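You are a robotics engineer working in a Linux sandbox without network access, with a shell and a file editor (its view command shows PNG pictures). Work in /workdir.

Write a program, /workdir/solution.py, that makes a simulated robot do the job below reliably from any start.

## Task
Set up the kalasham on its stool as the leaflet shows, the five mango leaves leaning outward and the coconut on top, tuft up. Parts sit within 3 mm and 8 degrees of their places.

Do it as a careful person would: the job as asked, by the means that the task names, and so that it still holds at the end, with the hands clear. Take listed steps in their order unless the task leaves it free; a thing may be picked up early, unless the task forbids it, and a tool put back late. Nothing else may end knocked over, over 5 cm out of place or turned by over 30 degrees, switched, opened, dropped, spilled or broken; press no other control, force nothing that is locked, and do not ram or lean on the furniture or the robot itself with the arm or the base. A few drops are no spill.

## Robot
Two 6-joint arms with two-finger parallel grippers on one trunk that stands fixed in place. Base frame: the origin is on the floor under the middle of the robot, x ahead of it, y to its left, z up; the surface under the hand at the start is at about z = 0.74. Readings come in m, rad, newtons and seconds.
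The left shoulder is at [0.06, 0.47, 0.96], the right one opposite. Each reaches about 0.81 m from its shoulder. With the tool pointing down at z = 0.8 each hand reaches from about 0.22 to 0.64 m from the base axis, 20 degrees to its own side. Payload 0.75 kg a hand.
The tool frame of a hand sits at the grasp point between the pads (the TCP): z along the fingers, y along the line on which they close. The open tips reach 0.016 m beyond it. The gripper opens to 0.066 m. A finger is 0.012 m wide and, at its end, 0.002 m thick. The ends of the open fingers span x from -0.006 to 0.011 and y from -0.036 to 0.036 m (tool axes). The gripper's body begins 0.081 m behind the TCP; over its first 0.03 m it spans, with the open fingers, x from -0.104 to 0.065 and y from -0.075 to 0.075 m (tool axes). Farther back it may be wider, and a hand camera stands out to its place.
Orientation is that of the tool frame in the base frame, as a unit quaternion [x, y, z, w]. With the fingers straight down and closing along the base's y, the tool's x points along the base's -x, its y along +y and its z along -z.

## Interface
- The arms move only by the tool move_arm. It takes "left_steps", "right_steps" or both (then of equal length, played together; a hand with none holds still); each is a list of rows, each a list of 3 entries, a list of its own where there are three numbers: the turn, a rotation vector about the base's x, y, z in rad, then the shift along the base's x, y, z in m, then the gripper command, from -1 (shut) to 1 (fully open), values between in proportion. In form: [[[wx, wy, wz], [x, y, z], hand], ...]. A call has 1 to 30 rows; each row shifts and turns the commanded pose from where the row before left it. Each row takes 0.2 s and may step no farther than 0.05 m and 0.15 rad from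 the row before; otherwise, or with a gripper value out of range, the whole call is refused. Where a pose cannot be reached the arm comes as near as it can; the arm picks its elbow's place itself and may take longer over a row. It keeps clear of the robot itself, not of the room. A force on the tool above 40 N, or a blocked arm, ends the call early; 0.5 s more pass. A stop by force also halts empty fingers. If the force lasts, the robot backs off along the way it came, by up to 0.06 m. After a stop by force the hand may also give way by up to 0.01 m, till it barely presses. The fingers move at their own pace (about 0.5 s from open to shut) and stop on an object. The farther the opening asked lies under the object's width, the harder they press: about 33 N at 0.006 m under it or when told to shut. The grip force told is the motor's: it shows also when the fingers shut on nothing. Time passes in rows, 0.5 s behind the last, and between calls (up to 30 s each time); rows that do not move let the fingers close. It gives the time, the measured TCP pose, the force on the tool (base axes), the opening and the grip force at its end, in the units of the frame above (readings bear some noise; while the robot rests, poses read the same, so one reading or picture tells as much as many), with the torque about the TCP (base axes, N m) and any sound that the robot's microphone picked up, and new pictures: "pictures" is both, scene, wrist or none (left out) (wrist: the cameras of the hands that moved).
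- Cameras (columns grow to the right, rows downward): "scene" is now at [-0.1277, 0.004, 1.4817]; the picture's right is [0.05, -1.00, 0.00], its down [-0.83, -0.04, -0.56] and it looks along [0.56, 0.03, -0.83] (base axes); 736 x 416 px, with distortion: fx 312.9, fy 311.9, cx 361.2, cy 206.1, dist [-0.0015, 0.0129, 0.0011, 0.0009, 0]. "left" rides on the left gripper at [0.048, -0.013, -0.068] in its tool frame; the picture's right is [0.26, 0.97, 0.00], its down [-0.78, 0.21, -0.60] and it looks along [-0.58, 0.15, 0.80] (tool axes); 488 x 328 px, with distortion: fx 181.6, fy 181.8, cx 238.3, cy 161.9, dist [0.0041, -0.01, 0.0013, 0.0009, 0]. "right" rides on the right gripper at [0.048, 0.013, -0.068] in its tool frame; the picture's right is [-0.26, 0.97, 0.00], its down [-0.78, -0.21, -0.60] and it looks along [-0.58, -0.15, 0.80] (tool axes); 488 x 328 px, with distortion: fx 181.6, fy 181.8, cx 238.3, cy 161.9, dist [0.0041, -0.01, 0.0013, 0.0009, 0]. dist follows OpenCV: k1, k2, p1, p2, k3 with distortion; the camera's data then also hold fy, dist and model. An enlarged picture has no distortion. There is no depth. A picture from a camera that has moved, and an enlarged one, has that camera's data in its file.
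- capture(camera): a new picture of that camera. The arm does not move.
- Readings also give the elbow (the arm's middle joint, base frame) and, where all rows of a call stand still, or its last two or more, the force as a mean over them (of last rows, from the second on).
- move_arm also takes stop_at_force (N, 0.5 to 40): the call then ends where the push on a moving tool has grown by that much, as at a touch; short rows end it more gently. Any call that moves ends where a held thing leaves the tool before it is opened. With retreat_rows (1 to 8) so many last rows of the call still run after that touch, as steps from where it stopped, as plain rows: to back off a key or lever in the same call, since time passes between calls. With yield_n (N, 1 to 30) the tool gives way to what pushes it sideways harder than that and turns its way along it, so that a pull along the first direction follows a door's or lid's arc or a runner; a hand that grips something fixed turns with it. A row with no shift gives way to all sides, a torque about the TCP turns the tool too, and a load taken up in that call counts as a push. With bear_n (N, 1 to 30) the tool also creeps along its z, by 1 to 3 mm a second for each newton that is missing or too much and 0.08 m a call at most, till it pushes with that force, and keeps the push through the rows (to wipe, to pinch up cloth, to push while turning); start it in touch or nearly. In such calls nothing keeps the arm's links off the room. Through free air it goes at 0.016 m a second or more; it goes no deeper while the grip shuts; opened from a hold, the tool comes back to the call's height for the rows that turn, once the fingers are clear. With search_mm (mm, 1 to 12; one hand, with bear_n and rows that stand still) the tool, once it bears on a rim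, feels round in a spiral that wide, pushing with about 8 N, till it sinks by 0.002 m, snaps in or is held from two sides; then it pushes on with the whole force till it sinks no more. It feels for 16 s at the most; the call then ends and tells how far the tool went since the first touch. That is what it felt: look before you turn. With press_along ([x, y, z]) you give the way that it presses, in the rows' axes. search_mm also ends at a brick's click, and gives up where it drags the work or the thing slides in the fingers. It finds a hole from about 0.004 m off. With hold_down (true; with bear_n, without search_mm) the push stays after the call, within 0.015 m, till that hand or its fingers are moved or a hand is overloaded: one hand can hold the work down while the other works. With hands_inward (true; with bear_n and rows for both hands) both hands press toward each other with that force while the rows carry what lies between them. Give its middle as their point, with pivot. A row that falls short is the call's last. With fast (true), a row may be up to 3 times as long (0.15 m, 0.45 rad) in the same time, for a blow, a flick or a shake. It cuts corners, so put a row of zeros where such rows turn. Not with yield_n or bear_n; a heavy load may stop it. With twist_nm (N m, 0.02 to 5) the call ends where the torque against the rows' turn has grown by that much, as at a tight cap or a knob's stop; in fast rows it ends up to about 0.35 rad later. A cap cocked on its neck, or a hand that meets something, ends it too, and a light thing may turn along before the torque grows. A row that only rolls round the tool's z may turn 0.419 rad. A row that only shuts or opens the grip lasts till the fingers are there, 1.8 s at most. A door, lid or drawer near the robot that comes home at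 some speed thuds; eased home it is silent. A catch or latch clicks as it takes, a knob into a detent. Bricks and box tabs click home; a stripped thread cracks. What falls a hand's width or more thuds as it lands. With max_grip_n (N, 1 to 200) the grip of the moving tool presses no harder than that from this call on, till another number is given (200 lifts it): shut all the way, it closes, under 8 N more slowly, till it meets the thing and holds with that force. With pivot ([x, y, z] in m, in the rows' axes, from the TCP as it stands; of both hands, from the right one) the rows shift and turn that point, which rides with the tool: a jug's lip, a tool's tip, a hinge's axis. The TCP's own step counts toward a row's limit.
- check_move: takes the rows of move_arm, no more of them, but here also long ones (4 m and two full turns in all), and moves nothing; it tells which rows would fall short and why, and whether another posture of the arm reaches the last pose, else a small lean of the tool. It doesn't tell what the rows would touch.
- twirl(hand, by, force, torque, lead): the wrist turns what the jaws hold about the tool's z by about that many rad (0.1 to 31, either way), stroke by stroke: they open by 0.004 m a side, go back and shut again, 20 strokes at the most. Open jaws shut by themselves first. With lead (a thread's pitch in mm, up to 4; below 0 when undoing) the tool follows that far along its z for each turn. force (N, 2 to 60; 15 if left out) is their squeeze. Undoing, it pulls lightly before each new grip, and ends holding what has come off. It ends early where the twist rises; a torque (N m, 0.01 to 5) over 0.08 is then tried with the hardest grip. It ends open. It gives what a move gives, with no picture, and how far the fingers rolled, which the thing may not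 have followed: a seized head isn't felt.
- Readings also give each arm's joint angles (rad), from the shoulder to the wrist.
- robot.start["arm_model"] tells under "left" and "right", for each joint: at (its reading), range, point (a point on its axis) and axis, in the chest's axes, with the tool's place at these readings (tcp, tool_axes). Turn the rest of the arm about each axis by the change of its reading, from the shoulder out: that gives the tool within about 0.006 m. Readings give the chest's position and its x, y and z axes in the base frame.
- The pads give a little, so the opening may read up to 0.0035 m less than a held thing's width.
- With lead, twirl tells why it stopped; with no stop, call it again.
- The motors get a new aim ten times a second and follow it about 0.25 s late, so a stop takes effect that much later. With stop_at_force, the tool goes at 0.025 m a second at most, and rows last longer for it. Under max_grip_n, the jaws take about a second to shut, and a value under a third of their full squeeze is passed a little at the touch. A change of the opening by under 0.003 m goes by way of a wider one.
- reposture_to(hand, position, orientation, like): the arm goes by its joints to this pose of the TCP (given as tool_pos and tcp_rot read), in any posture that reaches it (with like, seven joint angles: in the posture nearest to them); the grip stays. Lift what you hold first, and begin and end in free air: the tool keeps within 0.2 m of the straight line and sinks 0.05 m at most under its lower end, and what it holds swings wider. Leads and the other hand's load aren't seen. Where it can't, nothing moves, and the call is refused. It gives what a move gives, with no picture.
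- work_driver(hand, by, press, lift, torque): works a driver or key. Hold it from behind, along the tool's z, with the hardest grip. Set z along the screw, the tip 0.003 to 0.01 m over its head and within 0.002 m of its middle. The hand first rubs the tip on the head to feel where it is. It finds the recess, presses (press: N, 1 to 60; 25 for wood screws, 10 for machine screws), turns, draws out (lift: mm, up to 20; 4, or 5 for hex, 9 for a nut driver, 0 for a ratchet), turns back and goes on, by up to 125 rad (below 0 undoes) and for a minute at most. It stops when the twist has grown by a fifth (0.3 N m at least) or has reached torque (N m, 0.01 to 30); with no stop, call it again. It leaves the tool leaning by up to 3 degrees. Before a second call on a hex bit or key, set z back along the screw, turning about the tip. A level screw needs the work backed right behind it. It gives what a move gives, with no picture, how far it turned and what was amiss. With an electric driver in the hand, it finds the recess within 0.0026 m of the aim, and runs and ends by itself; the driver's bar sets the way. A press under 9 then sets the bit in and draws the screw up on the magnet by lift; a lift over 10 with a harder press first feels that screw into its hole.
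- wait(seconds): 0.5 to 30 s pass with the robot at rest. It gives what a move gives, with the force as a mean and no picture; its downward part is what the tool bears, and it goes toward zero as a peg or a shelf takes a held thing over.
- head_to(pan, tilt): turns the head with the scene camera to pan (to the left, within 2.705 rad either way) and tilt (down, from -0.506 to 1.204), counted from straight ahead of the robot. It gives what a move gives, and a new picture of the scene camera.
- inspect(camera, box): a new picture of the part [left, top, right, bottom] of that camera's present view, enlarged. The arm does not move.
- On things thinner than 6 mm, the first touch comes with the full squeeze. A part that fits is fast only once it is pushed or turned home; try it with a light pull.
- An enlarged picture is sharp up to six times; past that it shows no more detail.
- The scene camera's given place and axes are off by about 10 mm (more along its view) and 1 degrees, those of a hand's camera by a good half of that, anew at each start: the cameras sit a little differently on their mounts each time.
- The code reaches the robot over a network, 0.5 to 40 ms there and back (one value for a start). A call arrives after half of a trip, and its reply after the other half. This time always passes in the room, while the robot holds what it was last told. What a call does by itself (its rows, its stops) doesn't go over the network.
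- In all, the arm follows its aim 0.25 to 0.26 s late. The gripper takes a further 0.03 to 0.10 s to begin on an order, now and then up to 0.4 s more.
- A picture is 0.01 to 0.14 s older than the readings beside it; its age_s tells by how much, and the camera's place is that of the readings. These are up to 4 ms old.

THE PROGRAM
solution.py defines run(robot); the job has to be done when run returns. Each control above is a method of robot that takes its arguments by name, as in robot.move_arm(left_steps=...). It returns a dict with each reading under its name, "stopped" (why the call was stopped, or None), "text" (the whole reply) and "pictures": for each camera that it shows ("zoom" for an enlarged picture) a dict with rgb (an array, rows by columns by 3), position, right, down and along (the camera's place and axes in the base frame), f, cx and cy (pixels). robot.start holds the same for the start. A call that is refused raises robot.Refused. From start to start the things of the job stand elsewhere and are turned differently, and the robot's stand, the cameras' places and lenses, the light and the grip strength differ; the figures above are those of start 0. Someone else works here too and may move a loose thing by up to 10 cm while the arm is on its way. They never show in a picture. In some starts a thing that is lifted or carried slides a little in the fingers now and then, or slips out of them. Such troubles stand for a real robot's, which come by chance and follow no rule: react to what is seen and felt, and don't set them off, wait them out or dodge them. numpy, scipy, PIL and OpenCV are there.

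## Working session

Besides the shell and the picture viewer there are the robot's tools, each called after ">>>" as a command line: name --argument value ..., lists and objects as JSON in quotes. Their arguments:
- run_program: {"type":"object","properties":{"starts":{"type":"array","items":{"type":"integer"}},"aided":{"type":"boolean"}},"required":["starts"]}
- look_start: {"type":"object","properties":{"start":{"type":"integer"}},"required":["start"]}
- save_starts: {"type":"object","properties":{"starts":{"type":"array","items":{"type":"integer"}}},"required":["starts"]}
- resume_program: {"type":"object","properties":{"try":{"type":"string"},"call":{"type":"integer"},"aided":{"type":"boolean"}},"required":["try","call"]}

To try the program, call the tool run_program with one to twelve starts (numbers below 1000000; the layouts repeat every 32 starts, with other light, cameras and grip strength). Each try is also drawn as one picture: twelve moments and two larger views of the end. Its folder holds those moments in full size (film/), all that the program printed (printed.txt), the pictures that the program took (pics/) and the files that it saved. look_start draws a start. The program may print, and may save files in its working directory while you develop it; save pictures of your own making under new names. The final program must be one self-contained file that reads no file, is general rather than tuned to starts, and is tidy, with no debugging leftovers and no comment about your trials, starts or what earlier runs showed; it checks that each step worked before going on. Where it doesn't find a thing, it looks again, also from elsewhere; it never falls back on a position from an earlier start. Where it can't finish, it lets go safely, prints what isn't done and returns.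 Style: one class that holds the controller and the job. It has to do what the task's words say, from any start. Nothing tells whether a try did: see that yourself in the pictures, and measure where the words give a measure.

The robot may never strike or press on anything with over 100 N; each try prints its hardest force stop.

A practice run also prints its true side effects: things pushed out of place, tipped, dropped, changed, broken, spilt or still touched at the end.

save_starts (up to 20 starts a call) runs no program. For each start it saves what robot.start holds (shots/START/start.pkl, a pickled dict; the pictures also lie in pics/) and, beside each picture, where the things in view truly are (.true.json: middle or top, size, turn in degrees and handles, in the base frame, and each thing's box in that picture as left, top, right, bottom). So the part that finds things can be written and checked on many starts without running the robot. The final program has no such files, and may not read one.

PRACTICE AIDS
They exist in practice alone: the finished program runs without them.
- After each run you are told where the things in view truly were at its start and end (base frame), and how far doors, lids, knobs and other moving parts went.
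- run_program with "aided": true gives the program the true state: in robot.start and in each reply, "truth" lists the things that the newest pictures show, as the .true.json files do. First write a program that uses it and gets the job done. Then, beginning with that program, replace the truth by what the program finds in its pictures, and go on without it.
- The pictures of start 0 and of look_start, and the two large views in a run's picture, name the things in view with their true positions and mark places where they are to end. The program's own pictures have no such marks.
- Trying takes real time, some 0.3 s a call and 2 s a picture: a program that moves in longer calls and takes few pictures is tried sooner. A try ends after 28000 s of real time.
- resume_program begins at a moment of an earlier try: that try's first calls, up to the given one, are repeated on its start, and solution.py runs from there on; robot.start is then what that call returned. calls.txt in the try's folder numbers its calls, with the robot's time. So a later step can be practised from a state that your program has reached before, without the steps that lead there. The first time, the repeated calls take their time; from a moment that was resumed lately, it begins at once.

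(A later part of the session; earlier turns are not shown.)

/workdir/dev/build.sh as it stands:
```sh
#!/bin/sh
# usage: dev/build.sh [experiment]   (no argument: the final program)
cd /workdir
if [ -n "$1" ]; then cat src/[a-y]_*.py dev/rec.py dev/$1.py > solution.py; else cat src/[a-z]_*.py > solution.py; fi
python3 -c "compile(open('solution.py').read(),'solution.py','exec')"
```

>>> run_program --starts '[1030,1031,1025,1026,1024,1018]' --aided false

```text
start 1030: the program ran to its end; ended at 1102 s after 628 calls; force stops 0; side effects: none; picture: runs/046_start1030/film.png
truly, at the start (base frame, m): kalasham stool middle [0.389, -0.063, 0.764], turned -145.0 degrees; brass pot ring middle [0.31, 0.108, 0.76], turned 71.0 degrees; kalasham pot middle [0.466, 0.117, 0.798], turned 89.0 degrees; marigold ring middle [0.437, 0.297, 0.757], turned -169.0 degrees; brass leaf collar middle [0.318, -0.265, 0.765], turned -88.0 degrees; enamel mango leaf middle [0.53, -0.251, 0.751], turned -64.0 degrees; enamel mango leaf middle [0.519, -0.138, 0.751], turned 6.0 degrees; enamel mango leaf middle [0.384, -0.41, 0.751], turned 101.0 degrees; enamel mango leaf middle [0.518, -0.415, 0.746], turned -86.0 degrees; enamel mango leaf middle [0.608, -0.336, 0.747], turned 179.0 degrees; turmeric coconut middle [0.608, 0.253, 0.817], turned 73.0 degrees; red felt board middle [0.45, -0.06, 0.753], turned -90.0 degrees; kalasham leaflet middle [0.743, -0.047, 0.873], turned -91.0 degrees
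truly, at the end (base frame, m): kalasham stool middle [0.389, -0.063, 0.764], turned -145.0 degrees; brass pot ring middle [0.389, -0.063, 0.783], turned 178.0 degrees; kalasham pot middle [0.389, -0.063, 0.835], turned 71.0 degrees; marigold ring middle [0.388, -0.063, 0.859], turned -129.0 degrees; brass leaf collar middle [0.389, -0.063, 0.885], turned 159.0 degrees; enamel mango leaf middle [0.369, 0.014, 0.932], turned 105.0 degrees; enamel mango leaf middle [0.36, -0.136, 0.932], turned -111.0 degrees; enamel mango leaf middle [0.456, -0.019, 0.932], turned 33.0 degrees; enamel mango leaf middle [0.311, -0.059, 0.932], turned 177.0 degrees; enamel mango leaf middle [0.451, -0.113, 0.932], turned -39.0 degrees; turmeric coconut middle [0.39, -0.062, 0.95], turned 41.0 degrees
10 done

start 1031: the program ran to its end; ended at 1125 s after 640 calls; force stops 0; side effects: none; picture: runs/046_start1031/film.png
truly, at the start (base frame, m): kalasham stool middle [0.471, 0.012, 0.764], turned 88.0 degrees; brass pot ring middle [0.389, 0.204, 0.76], turned -50.0 degrees; kalasham pot middle [0.522, 0.176, 0.798], turned -90.0 degrees; marigold ring middle [0.371, 0.363, 0.757], turned 142.0 degrees; brass leaf collar middle [0.369, -0.175, 0.765], turned -90.0 degrees; enamel mango leaf middle [0.41, -0.286, 0.751], turned -72.0 degrees; enamel mango leaf middle [0.335, -0.048, 0.751], turned -80.0 degrees; enamel mango leaf middle [0.453, -0.411, 0.754], turned 70.0 degrees; enamel mango leaf middle [0.541, -0.445, 0.742], turned -28.0 degrees; enamel mango leaf middle [0.548, -0.115, 0.751], turned 168.0 degrees; turmeric coconut middle [0.592, 0.385, 0.817], turned -22.0 degrees; red felt board middle [0.453, 0.001, 0.753], turned -90.0 degrees
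truly, at the end (base frame, m): kalasham stool middle [0.471, 0.012, 0.764], turned 88.0 degrees; brass pot ring middle [0.471, 0.012, 0.783], turned 54.0 degrees; kalasham pot middle [0.471, 0.012, 0.835], turned -110.0 degrees; marigold ring middle [0.47, 0.01, 0.859], turned -133.0 degrees; brass leaf collar middle [0.471, 0.011, 0.885], turned 158.0 degrees; enamel mango leaf middle [0.392, 0.017, 0.932], turned 176.0 degrees; enamel mango leaf middle [0.441, -0.062, 0.932], turned -112.0 degrees; enamel mango leaf middle [0.539, 0.052, 0.932], turned 32.0 degrees; enamel mango leaf middle [0.453, 0.088, 0.932], turned 104.0 degrees; enamel mango leaf middle [0.532, -0.04, 0.932], turned -40.0 degrees; turmeric coconut middle [0.471, 0.01, 0.95], turned -68.0 degrees
10 done

start 1025: the program ran to its end; ended at 1124 s after 590 calls; force stops 0; side effects: none; picture: runs/046_start1025/film.png
truly, at the start (base frame, m): kalasham stool middle [0.537, -0.031, 0.764], turned 76.0 degrees; brass pot ring middle [0.421, 0.168, 0.76], turned -80.0 degrees; kalasham pot middle [0.595, 0.169, 0.798], turned 38.0 degrees; marigold ring middle [0.387, 0.363, 0.757], turned 117.0 degrees; brass leaf collar middle [0.35, -0.231, 0.765], turned 27.0 degrees; enamel mango leaf middle [0.367, -0.018, 0.747], turned 102.0 degrees; enamel mango leaf middle [0.569, -0.198, 0.751], turned -34.0 degrees; enamel mango leaf middle [0.425, -0.328, 0.751], turned -116.0 degrees; enamel mango leaf middle [0.574, -0.361, 0.748], turned -108.0 degrees; enamel mango leaf middle [0.627, -0.358, 0.746], turned -31.0 degrees; turmeric coconut middle [0.57, 0.509, 0.774], turned 8.0 degrees; red felt board middle [0.5, -0.01, 0.753], turned -90.0 degrees
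truly, at the end (base frame, m): kalasham stool middle [0.537, -0.031, 0.764], turned 76.0 degrees; brass pot ring middle [0.537, -0.031, 0.783], turned -13.0 degrees; kalasham pot middle [0.537, -0.03, 0.835], turned -17.0 degrees; marigold ring middle [0.536, -0.03, 0.859], turned 165.0 degrees; brass leaf collar middle [0.536, -0.031, 0.885], turned -50.0 degrees; enamel mango leaf middle [0.457, -0.035, 0.932], turned -176.0 degrees; enamel mango leaf middle [0.508, 0.044, 0.932], turned 112.0 degrees; enamel mango leaf middle [0.602, -0.073, 0.932], turned -32.0 degrees; enamel mango leaf middle [0.597, 0.02, 0.932], turned 40.0 degrees; enamel mango leaf middle [0.517, -0.107, 0.932], turned -104.0 degrees; turmeric coconut middle [0.535, -0.031, 0.95], turned -4.0 degrees
10 done

start 1026: the program ran to its end; ended at 1318 s after 676 calls; force stops 0; side effects: none; picture: runs/046_start1026/film.png
truly, at the start (base frame, m): kalasham stool middle [0.552, -0.035, 0.764], turned 117.0 degrees; brass pot ring middle [0.449, 0.162, 0.76], turned -173.0 degrees; kalasham pot middle [0.368, 0.051, 0.798], turned -86.0 degrees; marigold ring middle [0.409, 0.324, 0.757], turned -31.0 degrees; brass leaf collar middle [0.429, -0.227, 0.765], turned 94.0 degrees; enamel mango leaf middle [0.328, -0.093, 0.741], turned -90.0 degrees; enamel mango leaf middle [0.612, -0.291, 0.751], turned 155.0 degrees; enamel mango leaf middle [0.6, -0.459, 0.741], turned -60.0 degrees; enamel mango leaf middle [0.583, -0.25, 0.751], turned -40.0 degrees; enamel mango leaf middle [0.507, -0.371, 0.747], turned 60.0 degrees; turmeric coconut middle [0.6, 0.153, 0.817], turned -49.0 degrees; red felt board middle [0.499, -0.003, 0.753], turned -89.0 degrees
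truly, at the end (base frame, m): kalasham stool middle [0.546, 0.016, 0.764], turned 115.0 degrees; brass pot ring middle [0.545, 0.016, 0.783], turned -125.0 degrees; kalasham pot middle [0.545, 0.016, 0.835], turned -108.0 degrees; marigold ring middle [0.545, 0.016, 0.859], turned 72.0 degrees; brass leaf collar middle [0.546, 0.015, 0.885], turned 23.0 degrees; enamel mango leaf middle [0.614, -0.025, 0.932], turned -31.0 degrees; enamel mango leaf middle [0.467, 0.007, 0.932], turned -175.0 degrees; enamel mango leaf middle [0.605, 0.067, 0.932], turned 41.0 degrees; enamel mango leaf middle [0.514, 0.088, 0.932], turned 113.0 degrees; enamel mango leaf middle [0.528, -0.062, 0.932], turned -103.0 degrees; turmeric coconut middle [0.546, 0.016, 0.95], turned -59.0 degrees
10 done

start 1024: the program ran to its end; ended at 1359 s after 745 calls; force stops 0; side effects: none; picture: runs/046_start1024/film.png
truly, at the start (base frame, m): kalasham stool middle [0.497, -0.019, 0.764], turned -34.0 degrees; brass pot ring middle [0.333, 0.012, 0.759], turned 84.0 degrees; kalasham pot middle [0.525, 0.152, 0.798], turned 9.0 degrees; marigold ring middle [0.447, 0.361, 0.757], turned 4.0 degrees; brass leaf collar middle [0.376, -0.211, 0.765], turned -7.0 degrees; enamel mango leaf middle [0.553, -0.17, 0.797], turned 0.0 degrees; enamel mango leaf middle [0.428, -0.329, 0.751], turned 30.0 degrees; enamel mango leaf middle [0.583, -0.234, 0.751], turned -39.0 degrees; enamel mango leaf middle [0.61, -0.469, 0.741], turned -56.0 degrees; enamel mango leaf middle [0.577, -0.376, 0.746], turned -20.0 degrees; turmeric coconut middle [0.688, 0.288, 0.808], turned -59.0 degrees; red felt board middle [0.5, -0.01, 0.753], turned -90.0 degrees
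truly, at the end (base frame, m): kalasham stool middle [0.496, -0.021, 0.764], turned -34.0 degrees; brass pot ring middle [0.496, -0.021, 0.783], turned -34.0 degrees; kalasham pot middle [0.495, -0.021, 0.835], turned -24.0 degrees; marigold ring middle [0.495, -0.02, 0.859], turned 93.0 degrees; brass leaf collar middle [0.495, -0.022, 0.885], turned -53.0 degrees; enamel mango leaf middle [0.56, -0.067, 0.932], turned -35.0 degrees; enamel mango leaf middle [0.416, -0.022, 0.932], turned -179.0 degrees; enamel mango leaf middle [0.467, 0.053, 0.932], turned 109.0 degrees; enamel mango leaf middle [0.56, 0.024, 0.932], turned 37.0 degrees; enamel mango leaf middle [0.472, -0.097, 0.932], turned -107.0 degrees; turmeric coconut middle [0.495, -0.021, 0.95], turned -88.0 degrees
10 done

start 1018: the program ran to its end; ended at 1145 s after 640 calls; force stops 0; side effects: none; picture: runs/046_start1018/film.png
truly, at the start (base frame, m): kalasham stool middle [0.53, -0.06, 0.764], turned -90.0 degrees; brass pot ring middle [0.319, -0.119, 0.757], turned 157.0 degrees; kalasham pot middle [0.567, 0.143, 0.798], turned 98.0 degrees; marigold ring middle [0.393, 0.115, 0.757], turned -56.0 degrees; brass leaf collar middle [0.35, -0.251, 0.765], turned -118.0 degrees; enamel mango leaf middle [0.435, -0.38, 0.751], turned 29.0 degrees; enamel mango leaf middle [0.466, -0.501, 0.741], turned -154.0 degrees; enamel mango leaf middle [0.565, -0.489, 0.741], turned 160.0 degrees; enamel mango leaf middle [0.634, -0.362, 0.746], turned 134.0 degrees; enamel mango leaf middle [0.619, -0.396, 0.747], turned -160.0 degrees; turmeric coconut middle [0.545, 0.42, 0.773], turned 11.0 degrees; red felt board middle [0.5, -0.06, 0.753], turned -90.0 degrees
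truly, at the end (base frame, m): kalasham stool middle [0.531, -0.062, 0.764], turned -90.0 degrees; brass pot ring middle [0.53, -0.062, 0.783], turned 7.0 degrees; kalasham pot middle [0.531, -0.062, 0.835], turned 35.0 degrees; marigold ring middle [0.531, -0.062, 0.859], turned -124.0 degrees; brass leaf collar middle [0.531, -0.062, 0.885], turned 162.0 degrees; enamel mango leaf middle [0.508, 0.014, 0.932], turned 108.0 degrees; enamel mango leaf middle [0.596, -0.016, 0.932], turned 36.0 degrees; enamel mango leaf middle [0.596, -0.109, 0.932], turned -36.0 degrees; enamel mango leaf middle [0.509, -0.138, 0.932], turned -109.0 degrees; enamel mango leaf middle [0.453, -0.061, 0.932], turned 180.0 degrees; turmeric coconut middle [0.533, -0.061, 0.95], turned -122.0 degrees
10 done
```

```bash
cd /workdir; dev/build.sh; cp solution.py /tmp/solution_047.py; cp -r src /tmp/src_047; grep -h "SETB\|!!\|END" runs/046_*/log.txt | cut -c1-150; echo; grep -h "EASE" runs/046_*/log.txt | grep -v " x0 " | cut -c1-90; grep -c "NOT SEATED leaf" runs/046_*/log.txt; grep -n "fit stool" runs/046_start1026/log.txt | awk '$6<0.45' | head -5; grep -B6 -m1 "fit stool 0\.[0-3]" runs/046_start1026/log.txt | cut -c1-130
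```

```text
 173  286s SETBACK Setback: the marigold does not sit well.
 640 1144s END The kalasham is set up.
 467  803s SETBACK Setback: the leaf and the collar cannot be made out together.
 745 1358s END The kalasham is set up.
 590 1124s END The kalasham is set up.
 194  321s SETBACK Setback: the marigold does not sit well.
 525  978s SETBACK Setback: the fingers shut to 0 mm instead of 2.
 676 1318s END The kalasham is set up.
 188  300s SETBACK Setback: the marigold does not sit well.
 235  401s SETBACK Setback: the fingers shut to 0 mm instead of 9.
 628 1102s END The kalasham is set up.
 322  530s SETBACK Setback: the leaf and the collar cannot be made out together.
 640 1126s END The kalasham is set up.

 314  552s EASE right [-0.8 -1.8] x3 moved [ 1.7  1.8 -0.3]
 363  624s EASE right [-0.8 -1.3] x4 moved [2.6 1.5 0.1]
 414  697s EASE right [ 0.8 -1.5] x4 moved [ 0.1  0.4 -0.1]
 469  807s EASE right [-0.1 -1.2] x3 moved [0.8 2.3 0.3]
 555  981s EASE right [-0.3 -1.6] x4 moved [1.9 2.2 0.5]
 583 1029s EASE right [ 0.  -1.4] x4 moved [ 1.1  1.7 -0.2]
 669 1201s EASE left [-1.9 -0.1] x4 moved [ 2.2 -0.4  0.6]
 500  950s EASE right [-1.2  0.5] x4 moved [ 1.3 -0.1  0. ]
 335  610s EASE right [-1.9 -0.7] x2 moved [ 1.9  0.8 -0.2]
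 432  801s EASE right [-1.6 -0.6] x2 moved [1.6 1.  0.3]
 318  516s EASE right [ 0.7 -1.6] x4 moved [-0.4  2.2  0.2]
 425  707s EASE right [ 0.4 -1.5] x4 moved [ 0.   1.6 -0. ]
 512  881s EASE right [-0.3 -1.2] x2 moved [0.6 1.9 0. ]
 561  965s EASE right [-0.2 -1.3] x4 moved [1.1 1.6 0. ]
 366  601s EASE right [-0.7 -1.1] x1 moved [1.7 1.2 0.1]
 565  986s EASE left [-0.6 -1.2] x4 moved [ 0.6  1.6 -0.4]
runs/046_start1018/log.txt:0
runs/046_start1024/log.txt:0
runs/046_start1025/log.txt:0
runs/046_start1026/log.txt:0
runs/046_start1030/log.txt:0
runs/046_start1031/log.txt:0
278: 502  953s   fit stool 0.34 0.35/153 moved 6.6mm 0.0° 
 487  909s SEATED leaf4 [-0.1 -0.6]
 491  921s   fit stool 0.73 0.74/162 moved 0.0mm 0.0° 
 494  926s   see leaf right ['leaf3 0.86 ']
 494  926s PUSH right leaf3 [ 0.508 -0.371  0.746] [-0.082  0.085] lean 13 z 0.750
 495  934s   grip right miss [ 1.1 -0.2 -3.4] -> [-0.3  0.1 -5.5] w 0.0 F 25.7 lean 10
 498  944s   settle x2 [-1.3  0.2 -0.8]
 502  953s   fit stool 0.34 0.35/153 moved 6.6mm 0.0° 
```

>>> run_program --starts '[1034,1035,1036,1037,1038,1039,1040,1041,1043,1044]' --aided false

```text
start 1034: the program ran to its end; ended at 1254 s after 665 calls; force stops 0; side effects: none; picture: runs/047_start1034/film.png
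truly, at the start (base frame, m): kalasham stool middle [0.522, -0.005, 0.764], turned -91.0 degrees; brass pot ring middle [0.403, 0.178, 0.76], turned -95.0 degrees; kalasham pot middle [0.543, 0.152, 0.798], turned -128.0 degrees; marigold ring middle [0.365, 0.295, 0.757], turned -6.0 degrees; brass leaf collar middle [0.445, -0.159, 0.766], turned -91.0 degrees; enamel mango leaf middle [0.336, 0.02, 0.747], turned 8.0 degrees; enamel mango leaf middle [0.441, -0.352, 0.747], turned 58.0 degrees; enamel mango leaf middle [0.532, -0.107, 0.751], turned 134.0 degrees; enamel mango leaf middle [0.568, -0.365, 0.746], turned -113.0 degrees; enamel mango leaf middle [0.624, -0.237, 0.747], turned -106.0 degrees; turmeric coconut middle [0.802, 0.278, 0.773], turned 85.0 degrees; red felt board middle [0.492, -0.004, 0.753], turned -91.0 degrees
truly, at the end (base frame, m): kalasham stool middle [0.522, -0.005, 0.764], turned -91.0 degrees; brass pot ring middle [0.522, -0.005, 0.783], turned -14.0 degrees; kalasham pot middle [0.521, -0.005, 0.835], turned -161.0 degrees; marigold ring middle [0.52, -0.005, 0.859], turned 20.0 degrees; brass leaf collar middle [0.521, -0.006, 0.885], turned -126.0 degrees; enamel mango leaf middle [0.586, -0.052, 0.932], turned -36.0 degrees; enamel mango leaf middle [0.497, -0.081, 0.932], turned -108.0 degrees; enamel mango leaf middle [0.442, -0.005, 0.932], turned -180.0 degrees; enamel mango leaf middle [0.586, 0.041, 0.932], turned 36.0 degrees; enamel mango leaf middle [0.497, 0.07, 0.932], turned 108.0 degrees; turmeric coconut middle [0.522, -0.007, 0.95], turned -6.0 degrees
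Setback: the left arm stopped: stopped in row 11 (left hand): the held thing left the tool; the commanded pose is now the measured one.
Setback: the right arm stopped: stopped in row 8 (right hand): the held thing left the tool; the commanded pose is now the measured one.
The kalasham is set up.

start 1035: the program ran to its end; ended at 2143 s after 936 calls; force stops 0; side effects: none; picture: runs/047_start1035/film.png
truly, at the start (base frame, m): kalasham stool middle [0.559, -0.071, 0.764], turned -12.0 degrees; brass pot ring middle [0.326, 0.055, 0.757], turned 126.0 degrees; kalasham pot middle [0.538, 0.097, 0.798], turned -110.0 degrees; marigold ring middle [0.407, 0.326, 0.757], turned 16.0 degrees; brass leaf collar middle [0.356, -0.207, 0.765], turned 87.0 degrees; enamel mango leaf middle [0.514, -0.468, 0.754], turned 87.0 degrees; enamel mango leaf middle [0.452, -0.408, 0.746], turned 70.0 degrees; enamel mango leaf middle [0.618, -0.425, 0.746], turned -115.0 degrees; enamel mango leaf middle [0.584, -0.257, 0.751], turned -143.0 degrees; enamel mango leaf middle [0.552, -0.385, 0.75], turned 80.0 degrees; turmeric coconut middle [0.646, 0.232, 0.817], turned 145.0 degrees; red felt board middle [0.5, -0.06, 0.753], turned -90.0 degrees
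truly, at the end (base frame, m): kalasham stool middle [0.559, -0.071, 0.764], turned -12.0 degrees; brass pot ring middle [0.559, -0.072, 0.783], turned 103.0 degrees; kalasham pot middle [0.016, -0.2, 0.095], turned -22.0 degrees; marigold ring middle [0.521, 0.093, 0.757], turned -91.0 degrees; brass leaf collar middle [0.603, 0.13, 0.796], turned -171.0 degrees; enamel mango leaf middle [0.685, 0.088, 0.797], turned -52.0 degrees; enamel mango leaf middle [0.618, 0.219, 0.775], turned 106.0 degrees; enamel mango leaf middle [0.673, 0.179, 0.832], turned 42.0 degrees; enamel mango leaf middle [0.421, 0.076, 0.76], turned -125.0 degrees; enamel mango leaf middle [0.553, -0.385, 0.75], turned 80.0 degrees; turmeric coconut middle [0.697, 0.129, 0.774], turned -64.0 degrees
Setback: the leaf is not where it was.
Setback: the leaf and the collar cannot be made out together.
Setback: the collar is not where it was.
Setback: the collar is not to be found.
Setback: the collar is not to be found.
Setback: the collar is not where it was.
Setback: the collar is not to be found.
Not in place: collar, leaf1, leaf2, leaf3, leaf4, leaf5, coconut.

start 1036: the program ran to its end; ended at 1129 s after 621 calls; force stops 0; side effects: none; picture: runs/047_start1036/film.png
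truly, at the start (base frame, m): kalasham stool middle [0.497, 0.004, 0.764], turned 85.0 degrees; brass pot ring middle [0.275, -0.063, 0.757], turned 71.0 degrees; kalasham pot middle [0.52, 0.165, 0.798], turned -90.0 degrees; marigold ring middle [0.365, 0.357, 0.757], turned -62.0 degrees; brass leaf collar middle [0.332, -0.213, 0.765], turned -62.0 degrees; enamel mango leaf middle [0.601, -0.325, 0.747], turned 108.0 degrees; enamel mango leaf middle [0.389, -0.369, 0.751], turned 149.0 degrees; enamel mango leaf middle [0.597, -0.418, 0.741], turned -2.0 degrees; enamel mango leaf middle [0.52, -0.203, 0.761], turned -173.0 degrees; enamel mango leaf middle [0.468, -0.412, 0.747], turned -7.0 degrees; turmeric coconut middle [0.545, 0.375, 0.817], turned -111.0 degrees; red felt board middle [0.45, -0.01, 0.753], turned -90.0 degrees; kalasham leaflet middle [0.754, -0.044, 0.873], turned -90.0 degrees
truly, at the end (base frame, m): kalasham stool middle [0.497, 0.004, 0.764], turned 85.0 degrees; brass pot ring middle [0.497, 0.003, 0.783], turned -56.0 degrees; kalasham pot middle [0.497, 0.003, 0.835], turned -95.0 degrees; marigold ring middle [0.499, 0.003, 0.859], turned 9.0 degrees; brass leaf collar middle [0.496, 0.003, 0.885], turned -128.0 degrees; enamel mango leaf middle [0.474, 0.079, 0.932], turned 106.0 degrees; enamel mango leaf middle [0.558, -0.045, 0.932], turned -38.0 degrees; enamel mango leaf middle [0.469, -0.071, 0.932], turned -110.0 degrees; enamel mango leaf middle [0.56, 0.05, 0.932], turned 34.0 degrees; enamel mango leaf middle [0.417, 0.007, 0.932], turned 178.0 degrees; turmeric coconut middle [0.496, 0.003, 0.95], turned 168.0 degrees
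Setback: the marigold does not sit well.
Setback: the leaf and the collar cannot be made out together.
The kalasham is set up.

start 1037: the program ran to its end; ended at 1088 s after 604 calls; force stops 0; side effects: none; picture: runs/047_start1037/film.png
truly, at the start (base frame, m): kalasham stool middle [0.495, 0.013, 0.764], turned 92.0 degrees; brass pot ring middle [0.37, 0.16, 0.76], turned 163.0 degrees; kalasham pot middle [0.52, 0.165, 0.798], turned -90.0 degrees; marigold ring middle [0.356, 0.315, 0.757], turned -6.0 degrees; brass leaf collar middle [0.391, -0.15, 0.765], turned -17.0 degrees; enamel mango leaf middle [0.314, 0.005, 0.747], turned 0.0 degrees; enamel mango leaf middle [0.239, -0.068, 0.742], turned 154.0 degrees; enamel mango leaf middle [0.577, -0.219, 0.746], turned 44.0 degrees; enamel mango leaf middle [0.361, -0.261, 0.751], turned 150.0 degrees; enamel mango leaf middle [0.554, -0.397, 0.747], turned 138.0 degrees; turmeric coconut middle [0.488, 0.367, 0.817], turned -116.0 degrees; red felt board middle [0.45, -0.01, 0.753], turned -90.0 degrees
truly, at the end (base frame, m): kalasham stool middle [0.494, 0.014, 0.764], turned 92.0 degrees; brass pot ring middle [0.494, 0.014, 0.783], turned -72.0 degrees; kalasham pot middle [0.493, 0.013, 0.835], turned -74.0 degrees; marigold ring middle [0.493, 0.014, 0.859], turned 149.0 degrees; brass leaf collar middle [0.494, 0.012, 0.885], turned -49.0 degrees; enamel mango leaf middle [0.476, -0.064, 0.932], turned -103.0 degrees; enamel mango leaf middle [0.553, 0.065, 0.932], turned 41.0 degrees; enamel mango leaf middle [0.462, 0.085, 0.932], turned 113.0 degrees; enamel mango leaf middle [0.561, -0.028, 0.932], turned -31.0 degrees; enamel mango leaf middle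 [0.415, 0.004, 0.932], turned -175.0 degrees; turmeric coconut middle [0.493, 0.013, 0.95], turned -144.0 degrees
Setback: the leaf does not sit well.
The kalasham is set up.

start 1038: the program ran to its end; ended at 1154 s after 647 calls; force stops 0; side effects: none; picture: runs/047_start1038/film.png
truly, at the start (base frame, m): kalasham stool middle [0.474, 0.026, 0.764], turned -92.0 degrees; brass pot ring middle [0.293, -0.132, 0.76], turned 67.0 degrees; kalasham pot middle [0.32, 0.164, 0.798], turned -109.0 degrees; marigold ring middle [0.319, 0.355, 0.757], turned -40.0 degrees; brass leaf collar middle [0.311, 0.01, 0.765], turned -150.0 degrees; enamel mango leaf middle [0.551, -0.352, 0.747], turned 89.0 degrees; enamel mango leaf middle [0.577, -0.153, 0.747], turned 117.0 degrees; enamel mango leaf middle [0.457, -0.079, 0.751], turned 151.0 degrees; enamel mango leaf middle [0.372, -0.315, 0.751], turned -157.0 degrees; enamel mango leaf middle [0.323, -0.251, 0.751], turned 1.0 degrees; turmeric coconut middle [0.642, 0.333, 0.808], turned -106.0 degrees; red felt board middle [0.444, 0.027, 0.753], turned -92.0 degrees
truly, at the end (base frame, m): kalasham stool middle [0.474, 0.026, 0.764], turned -92.0 degrees; brass pot ring middle [0.474, 0.025, 0.783], turned -114.0 degrees; kalasham pot middle [0.473, 0.025, 0.835], turned -130.0 degrees; marigold ring middle [0.473, 0.025, 0.859], turned -131.0 degrees; brass leaf collar middle [0.473, 0.024, 0.885], turned -127.0 degrees; enamel mango leaf middle [0.538, 0.071, 0.932], turned 35.0 degrees; enamel mango leaf middle [0.45, 0.1, 0.932], turned 107.0 degrees; enamel mango leaf middle [0.448, -0.051, 0.932], turned -109.0 degrees; enamel mango leaf middle [0.394, 0.026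, 0.932], turned 179.0 degrees; enamel mango leaf middle [0.537, -0.023, 0.932], turned -37.0 degrees; turmeric coconut middle [0.473, 0.025, 0.95], turned -137.0 degrees
Setback: no clear way for the left arm.
The kalasham is set up.

start 1039: the program ran to its end; ended at 1205 s after 655 calls; force stops 0; side effects: none; picture: runs/047_start1039/film.png
truly, at the start (base frame, m): kalasham stool middle [0.503, -0.011, 0.764], turned 9.0 degrees; brass pot ring middle [0.406, 0.127, 0.76], turned -68.0 degrees; kalasham pot middle [0.546, 0.208, 0.798], turned -130.0 degrees; marigold ring middle [0.348, 0.353, 0.757], turned 122.0 degrees; brass leaf collar middle [0.371, -0.293, 0.765], turned -63.0 degrees; enamel mango leaf middle [0.561, -0.191, 0.751], turned -116.0 degrees; enamel mango leaf middle [0.339, -0.125, 0.751], turned 177.0 degrees; enamel mango leaf middle [0.503, -0.399, 0.747], turned 109.0 degrees; enamel mango leaf middle [0.337, -0.042, 0.751], turned 76.0 degrees; enamel mango leaf middle [0.557, -0.484, 0.741], turned -86.0 degrees; turmeric coconut middle [0.482, 0.499, 0.773], turned 126.0 degrees; red felt board middle [0.452, -0.03, 0.753], turned -89.0 degrees
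truly, at the end (base frame, m): kalasham stool middle [0.503, -0.011, 0.764], turned 9.0 degrees; brass pot ring middle [0.503, -0.011, 0.783], turned 31.0 degrees; kalasham pot middle [0.503, -0.012, 0.835], turned -151.0 degrees; marigold ring middle [0.5, -0.013, 0.859], turned -132.0 degrees; brass leaf collar middle [0.503, -0.012, 0.885], turned -115.0 degrees; enamel mango leaf middle [0.465, 0.057, 0.932], turned 119.0 degrees; enamel mango leaf middle [0.426, -0.027, 0.932], turned -169.0 degrees; enamel mango leaf middle [0.494, -0.09, 0.932], turned -97.0 degrees; enamel mango leaf middle [0.576, -0.045, 0.932], turned -25.0 degrees; enamel mango leaf middle [0.557, 0.047, 0.932], turned 47.0 degrees; turmeric coconut middle [0.503, -0.012, 0.95], turned -164.0 degrees
Setback: the marigold does not sit well.
Setback: the coconut does not sit well.
The kalasham is set up.

start 1040: the program ran to its end; ended at 1802 s after 947 calls; force stops 0; side effects: none; picture: runs/047_start1040/film.png
truly, at the start (base frame, m): kalasham stool middle [0.562, -0.031, 0.764], turned 167.0 degrees; brass pot ring middle [0.316, -0.055, 0.757], turned 83.0 degrees; kalasham pot middle [0.563, 0.186, 0.798], turned -178.0 degrees; marigold ring middle [0.378, 0.204, 0.757], turned -128.0 degrees; brass leaf collar middle [0.396, -0.209, 0.765], turned -58.0 degrees; enamel mango leaf middle [0.392, -0.109, 0.751], turned 81.0 degrees; enamel mango leaf middle [0.532, -0.268, 0.753], turned -1.0 degrees; enamel mango leaf middle [0.439, -0.308, 0.751], turned -157.0 degrees; enamel mango leaf middle [0.527, -0.36, 0.753], turned 96.0 degrees; enamel mango leaf middle [0.579, -0.364, 0.748], turned -30.0 degrees; turmeric coconut middle [0.37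, 0.349, 0.817], turned 67.0 degrees; red felt board middle [0.495, -0.009, 0.753], turned -91.0 degrees
truly, at the end (base frame, m): kalasham stool middle [0.561, -0.033, 0.764], turned 167.0 degrees; brass pot ring middle [0.561, -0.033, 0.783], turned -69.0 degrees; kalasham pot middle [0.561, -0.034, 0.835], turned 88.0 degrees; marigold ring middle [0.56, -0.034, 0.859], turned 144.0 degrees; brass leaf collar middle [0.561, -0.034, 0.885], turned -117.0 degrees; enamel mango leaf middle [0.617, 0.023, 0.932], turned 45.0 degrees; enamel mango leaf middle [0.525, 0.037, 0.932], turned 117.0 degrees; enamel mango leaf middle [0.632, -0.069, 0.932], turned -27.0 degrees; enamel mango leaf middle [0.549, -0.112, 0.932], turned -99.0 degrees; enamel mango leaf middle [0.483, -0.046, 0.932], turned -171.0 degrees; turmeric coconut middle [0.561, -0.034, 0.95], turned -21.0 degrees
Setback: the right arm stopped: stopped in row 8 (right hand): the held thing left the tool; the commanded pose is now the measured one.
Setback: the left arm stopped: stopped in row 10 (left hand): the held thing left the tool; the commanded pose is now the measured one.
The kalasham is set up.

start 1041: the program ran to its end; ended at 2306 s after 1225 calls; force stops 0; side effects: none; picture: runs/047_start1041/film.png
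truly, at the start (base frame, m): kalasham stool middle [0.488, -0.039, 0.764], turned -5.0 degrees; brass pot ring middle [0.328, -0.096, 0.76], turned 31.0 degrees; kalasham pot middle [0.605, 0.138, 0.798], turned 72.0 degrees; marigold ring middle [0.433, 0.182, 0.757], turned 178.0 degrees; brass leaf collar middle [0.383, -0.352, 0.765], turned 40.0 degrees; enamel mango leaf middle [0.611, -0.402, 0.746], turned -64.0 degrees; enamel mango leaf middle [0.478, -0.202, 0.751], turned -150.0 degrees; enamel mango leaf middle [0.493, -0.402, 0.756], turned -142.0 degrees; enamel mango leaf middle [0.602, -0.304, 0.751], turned 3.0 degrees; enamel mango leaf middle [0.339, -0.216, 0.747], turned -4.0 degrees; turmeric coconut middle [0.601, 0.298, 0.817], turned 124.0 degrees; red felt board middle [0.492, -0.077, 0.753], turned -93.0 degrees
truly, at the end (base frame, m): kalasham stool middle [0.491, -0.045, 0.764], turned -3.0 degrees; brass pot ring middle [0.491, -0.046, 0.783], turned -78.0 degrees; kalasham pot middle [0.491, -0.045, 0.835], turned 35.0 degrees; marigold ring middle [0.489, -0.047, 0.859], turned -121.0 degrees; brass leaf collar middle [0.491, -0.046, 0.885], turned -2.0 degrees; enamel mango leaf middle [0.492, 0.034, 0.932], turned 88.0 degrees; enamel mango leaf middle [0.416, -0.019, 0.932], turned 161.0 degrees; enamel mango leaf middle [0.442, -0.108, 0.932], turned -128.0 degrees; enamel mango leaf middle [0.536, -0.11, 0.932], turned -56.0 degrees; enamel mango leaf middle [0.566, -0.023, 0.932], turned 16.0 degrees; turmeric coconut middle [0.49, -0.046, 0.95], turned 61.0 degrees
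Setback: the marigold does not sit well.
Setback: the collar does not sit well.
Setback: the fingers shut to 2 mm instead of 34.
Setback: the fingers shut to 0 mm instead of 33.
Setback: the leaf is not where it was.
Setback: the leaf does not sit well.
The kalasham is set up.

start 1043: the program ran to its end; ended at 1471 s after 750 calls; force stops 0; side effects: none; picture: runs/047_start1043/film.png
truly, at the start (base frame, m): kalasham stool middle [0.431, -0.031, 0.764], turned -13.0 degrees; brass pot ring middle [0.34, 0.167, 0.76], turned -1.0 degrees; kalasham pot middle [0.524, 0.132, 0.798], turned 94.0 degrees; marigold ring middle [0.38, 0.28, 0.757], turned -90.0 degrees; brass leaf collar middle [0.354, -0.228, 0.765], turned 153.0 degrees; enamel mango leaf middle [0.532, -0.149, 0.751], turned -36.0 degrees; enamel mango leaf middle [0.58, -0.212, 0.746], turned 58.0 degrees; enamel mango leaf middle [0.44, -0.392, 0.755], turned -78.0 degrees; enamel mango leaf middle [0.542, -0.297, 0.751], turned -127.0 degrees; enamel mango leaf middle [0.374, -0.33, 0.751], turned 154.0 degrees; turmeric coconut middle [0.535, 0.3, 0.82], turned -90.0 degrees; red felt board middle [0.45, -0.01, 0.753], turned -90.0 degrees
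truly, at the end (base frame, m): kalasham stool middle [0.431, -0.03, 0.764], turned -13.0 degrees; brass pot ring middle [0.431, -0.031, 0.783], turned 126.0 degrees; kalasham pot middle [0.431, -0.032, 0.835], turned 82.0 degrees; marigold ring middle [0.43, -0.032, 0.859], turned 81.0 degrees; brass leaf collar middle [0.432, -0.032, 0.885], turned 25.0 degrees; enamel mango leaf middle [0.353, -0.045, 0.932], turned -173.0 degrees; enamel mango leaf middle [0.5, -0.072, 0.932], turned -29.0 degrees; enamel mango leaf middle [0.488, 0.024, 0.932], turned 43.0 degrees; enamel mango leaf middle [0.397, 0.039, 0.932], turned 115.0 degrees; enamel mango leaf middle [0.417, -0.11, 0.932], turned -101.0 degrees; turmeric coconut middle [0.432, -0.032, 0.95], turned -100.0 degrees
Setback: the right hand cannot reach there.
Setback: the leaf is not in the hand as it should be.
The kalasham is set up.

start 1044: the program ran to its end; ended at 1333 s after 719 calls; force stops 0; side effects: none; picture: runs/047_start1044/film.png
truly, at the start (base frame, m): kalasham stool middle [0.538, 0.027, 0.764], turned -159.0 degrees; brass pot ring middle [0.318, 0.151, 0.757], turned -178.0 degrees; kalasham pot middle [0.595, 0.378, 0.793], turned -137.0 degrees; marigold ring middle [0.412, 0.286, 0.757], turned 146.0 degrees; brass leaf collar middle [0.388, -0.275, 0.765], turned 5.0 degrees; enamel mango leaf middle [0.364, -0.125, 0.746], turned -154.0 degrees; enamel mango leaf middle [0.409, -0.365, 0.751], turned -44.0 degrees; enamel mango leaf middle [0.533, -0.327, 0.751], turned -131.0 degrees; enamel mango leaf middle [0.639, -0.351, 0.747], turned -84.0 degrees; enamel mango leaf middle [0.553, -0.185, 0.751], turned 109.0 degrees; turmeric coconut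 middle [0.383, 0.03, 0.817], turned 96.0 degrees; red felt board middle [0.492, -0.059, 0.753], turned -91.0 degrees; kalasham leaflet middle [0.784, -0.002, 0.873], turned -87.0 degrees
truly, at the end (base frame, m): kalasham stool middle [0.536, 0.027, 0.764], turned -159.0 degrees; brass pot ring middle [0.536, 0.027, 0.783], turned 19.0 degrees; kalasham pot middle [0.535, 0.027, 0.835], turned 114.0 degrees; marigold ring middle [0.536, 0.028, 0.859], turned -136.0 degrees; brass leaf collar middle [0.535, 0.026, 0.885], turned 170.0 degrees; enamel mango leaf middle [0.593, 0.081, 0.932], turned 44.0 degrees; enamel mango leaf middle [0.606, -0.01, 0.932], turned -28.0 degrees; enamel mango leaf middle [0.521, -0.052, 0.932], turned -100.0 degrees; enamel mango leaf middle [0.501, 0.097, 0.932], turned 116.0 degrees; enamel mango leaf middle [0.457, 0.015, 0.932], turned -172.0 degrees; turmeric coconut middle [0.535, 0.026, 0.95], turned 100.0 degrees
Setback: the marigold does not sit well.
Setback: the leaf and the collar cannot be made out together.
Setback: the leaf and the collar cannot be made out together.
The kalasham is set up.
```

```bash
cd /workdir; cmp solution.py runs/047_start1035/solution.py && echo "solution.py is the file that ran the last ten tries"
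```

```text
solution.py is the file that ran the last ten tries
```

View /workdir/runs/047_start1035/film.png

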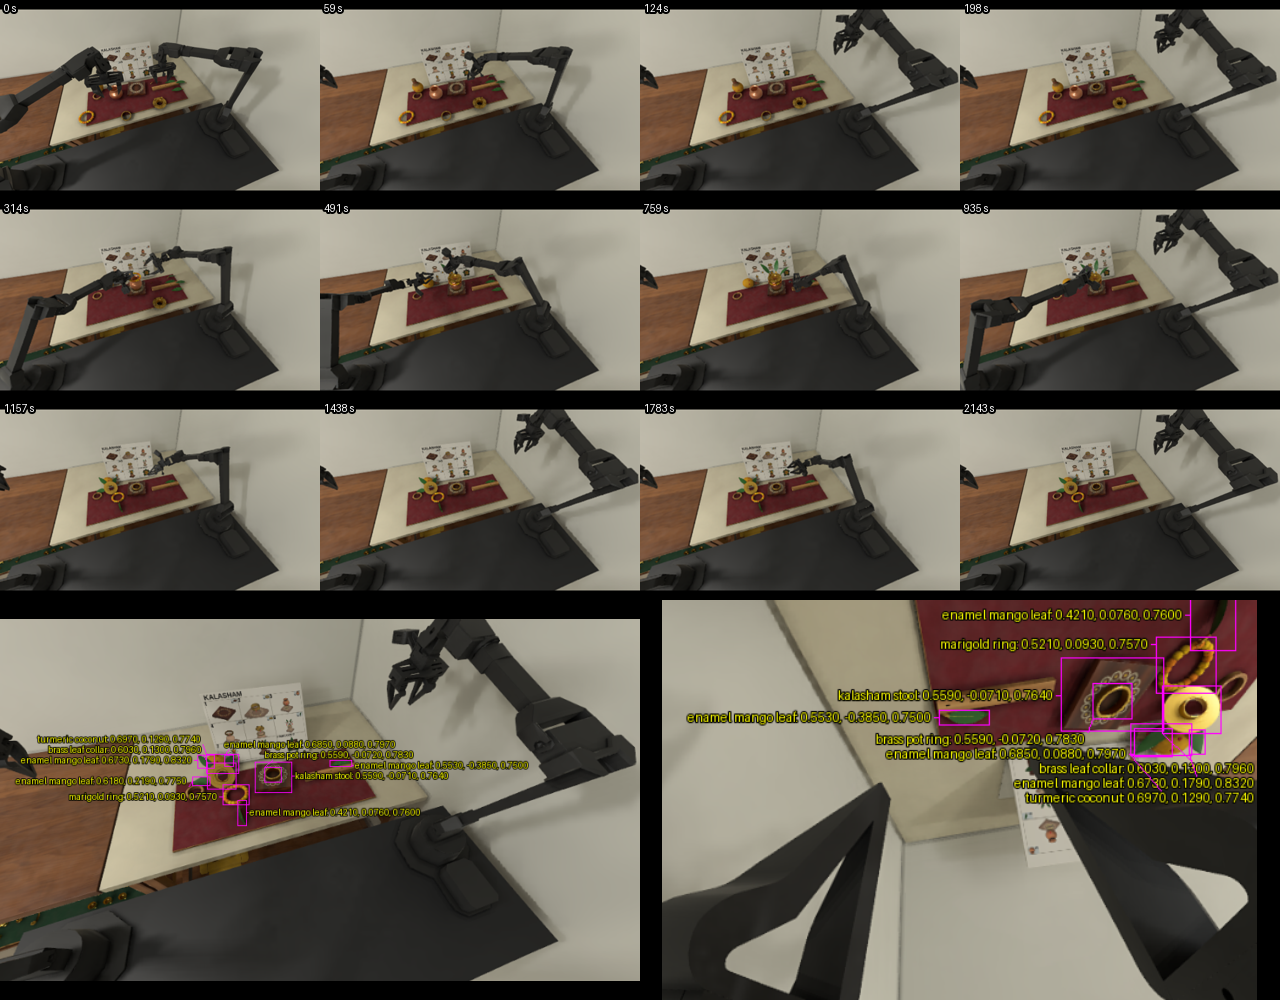

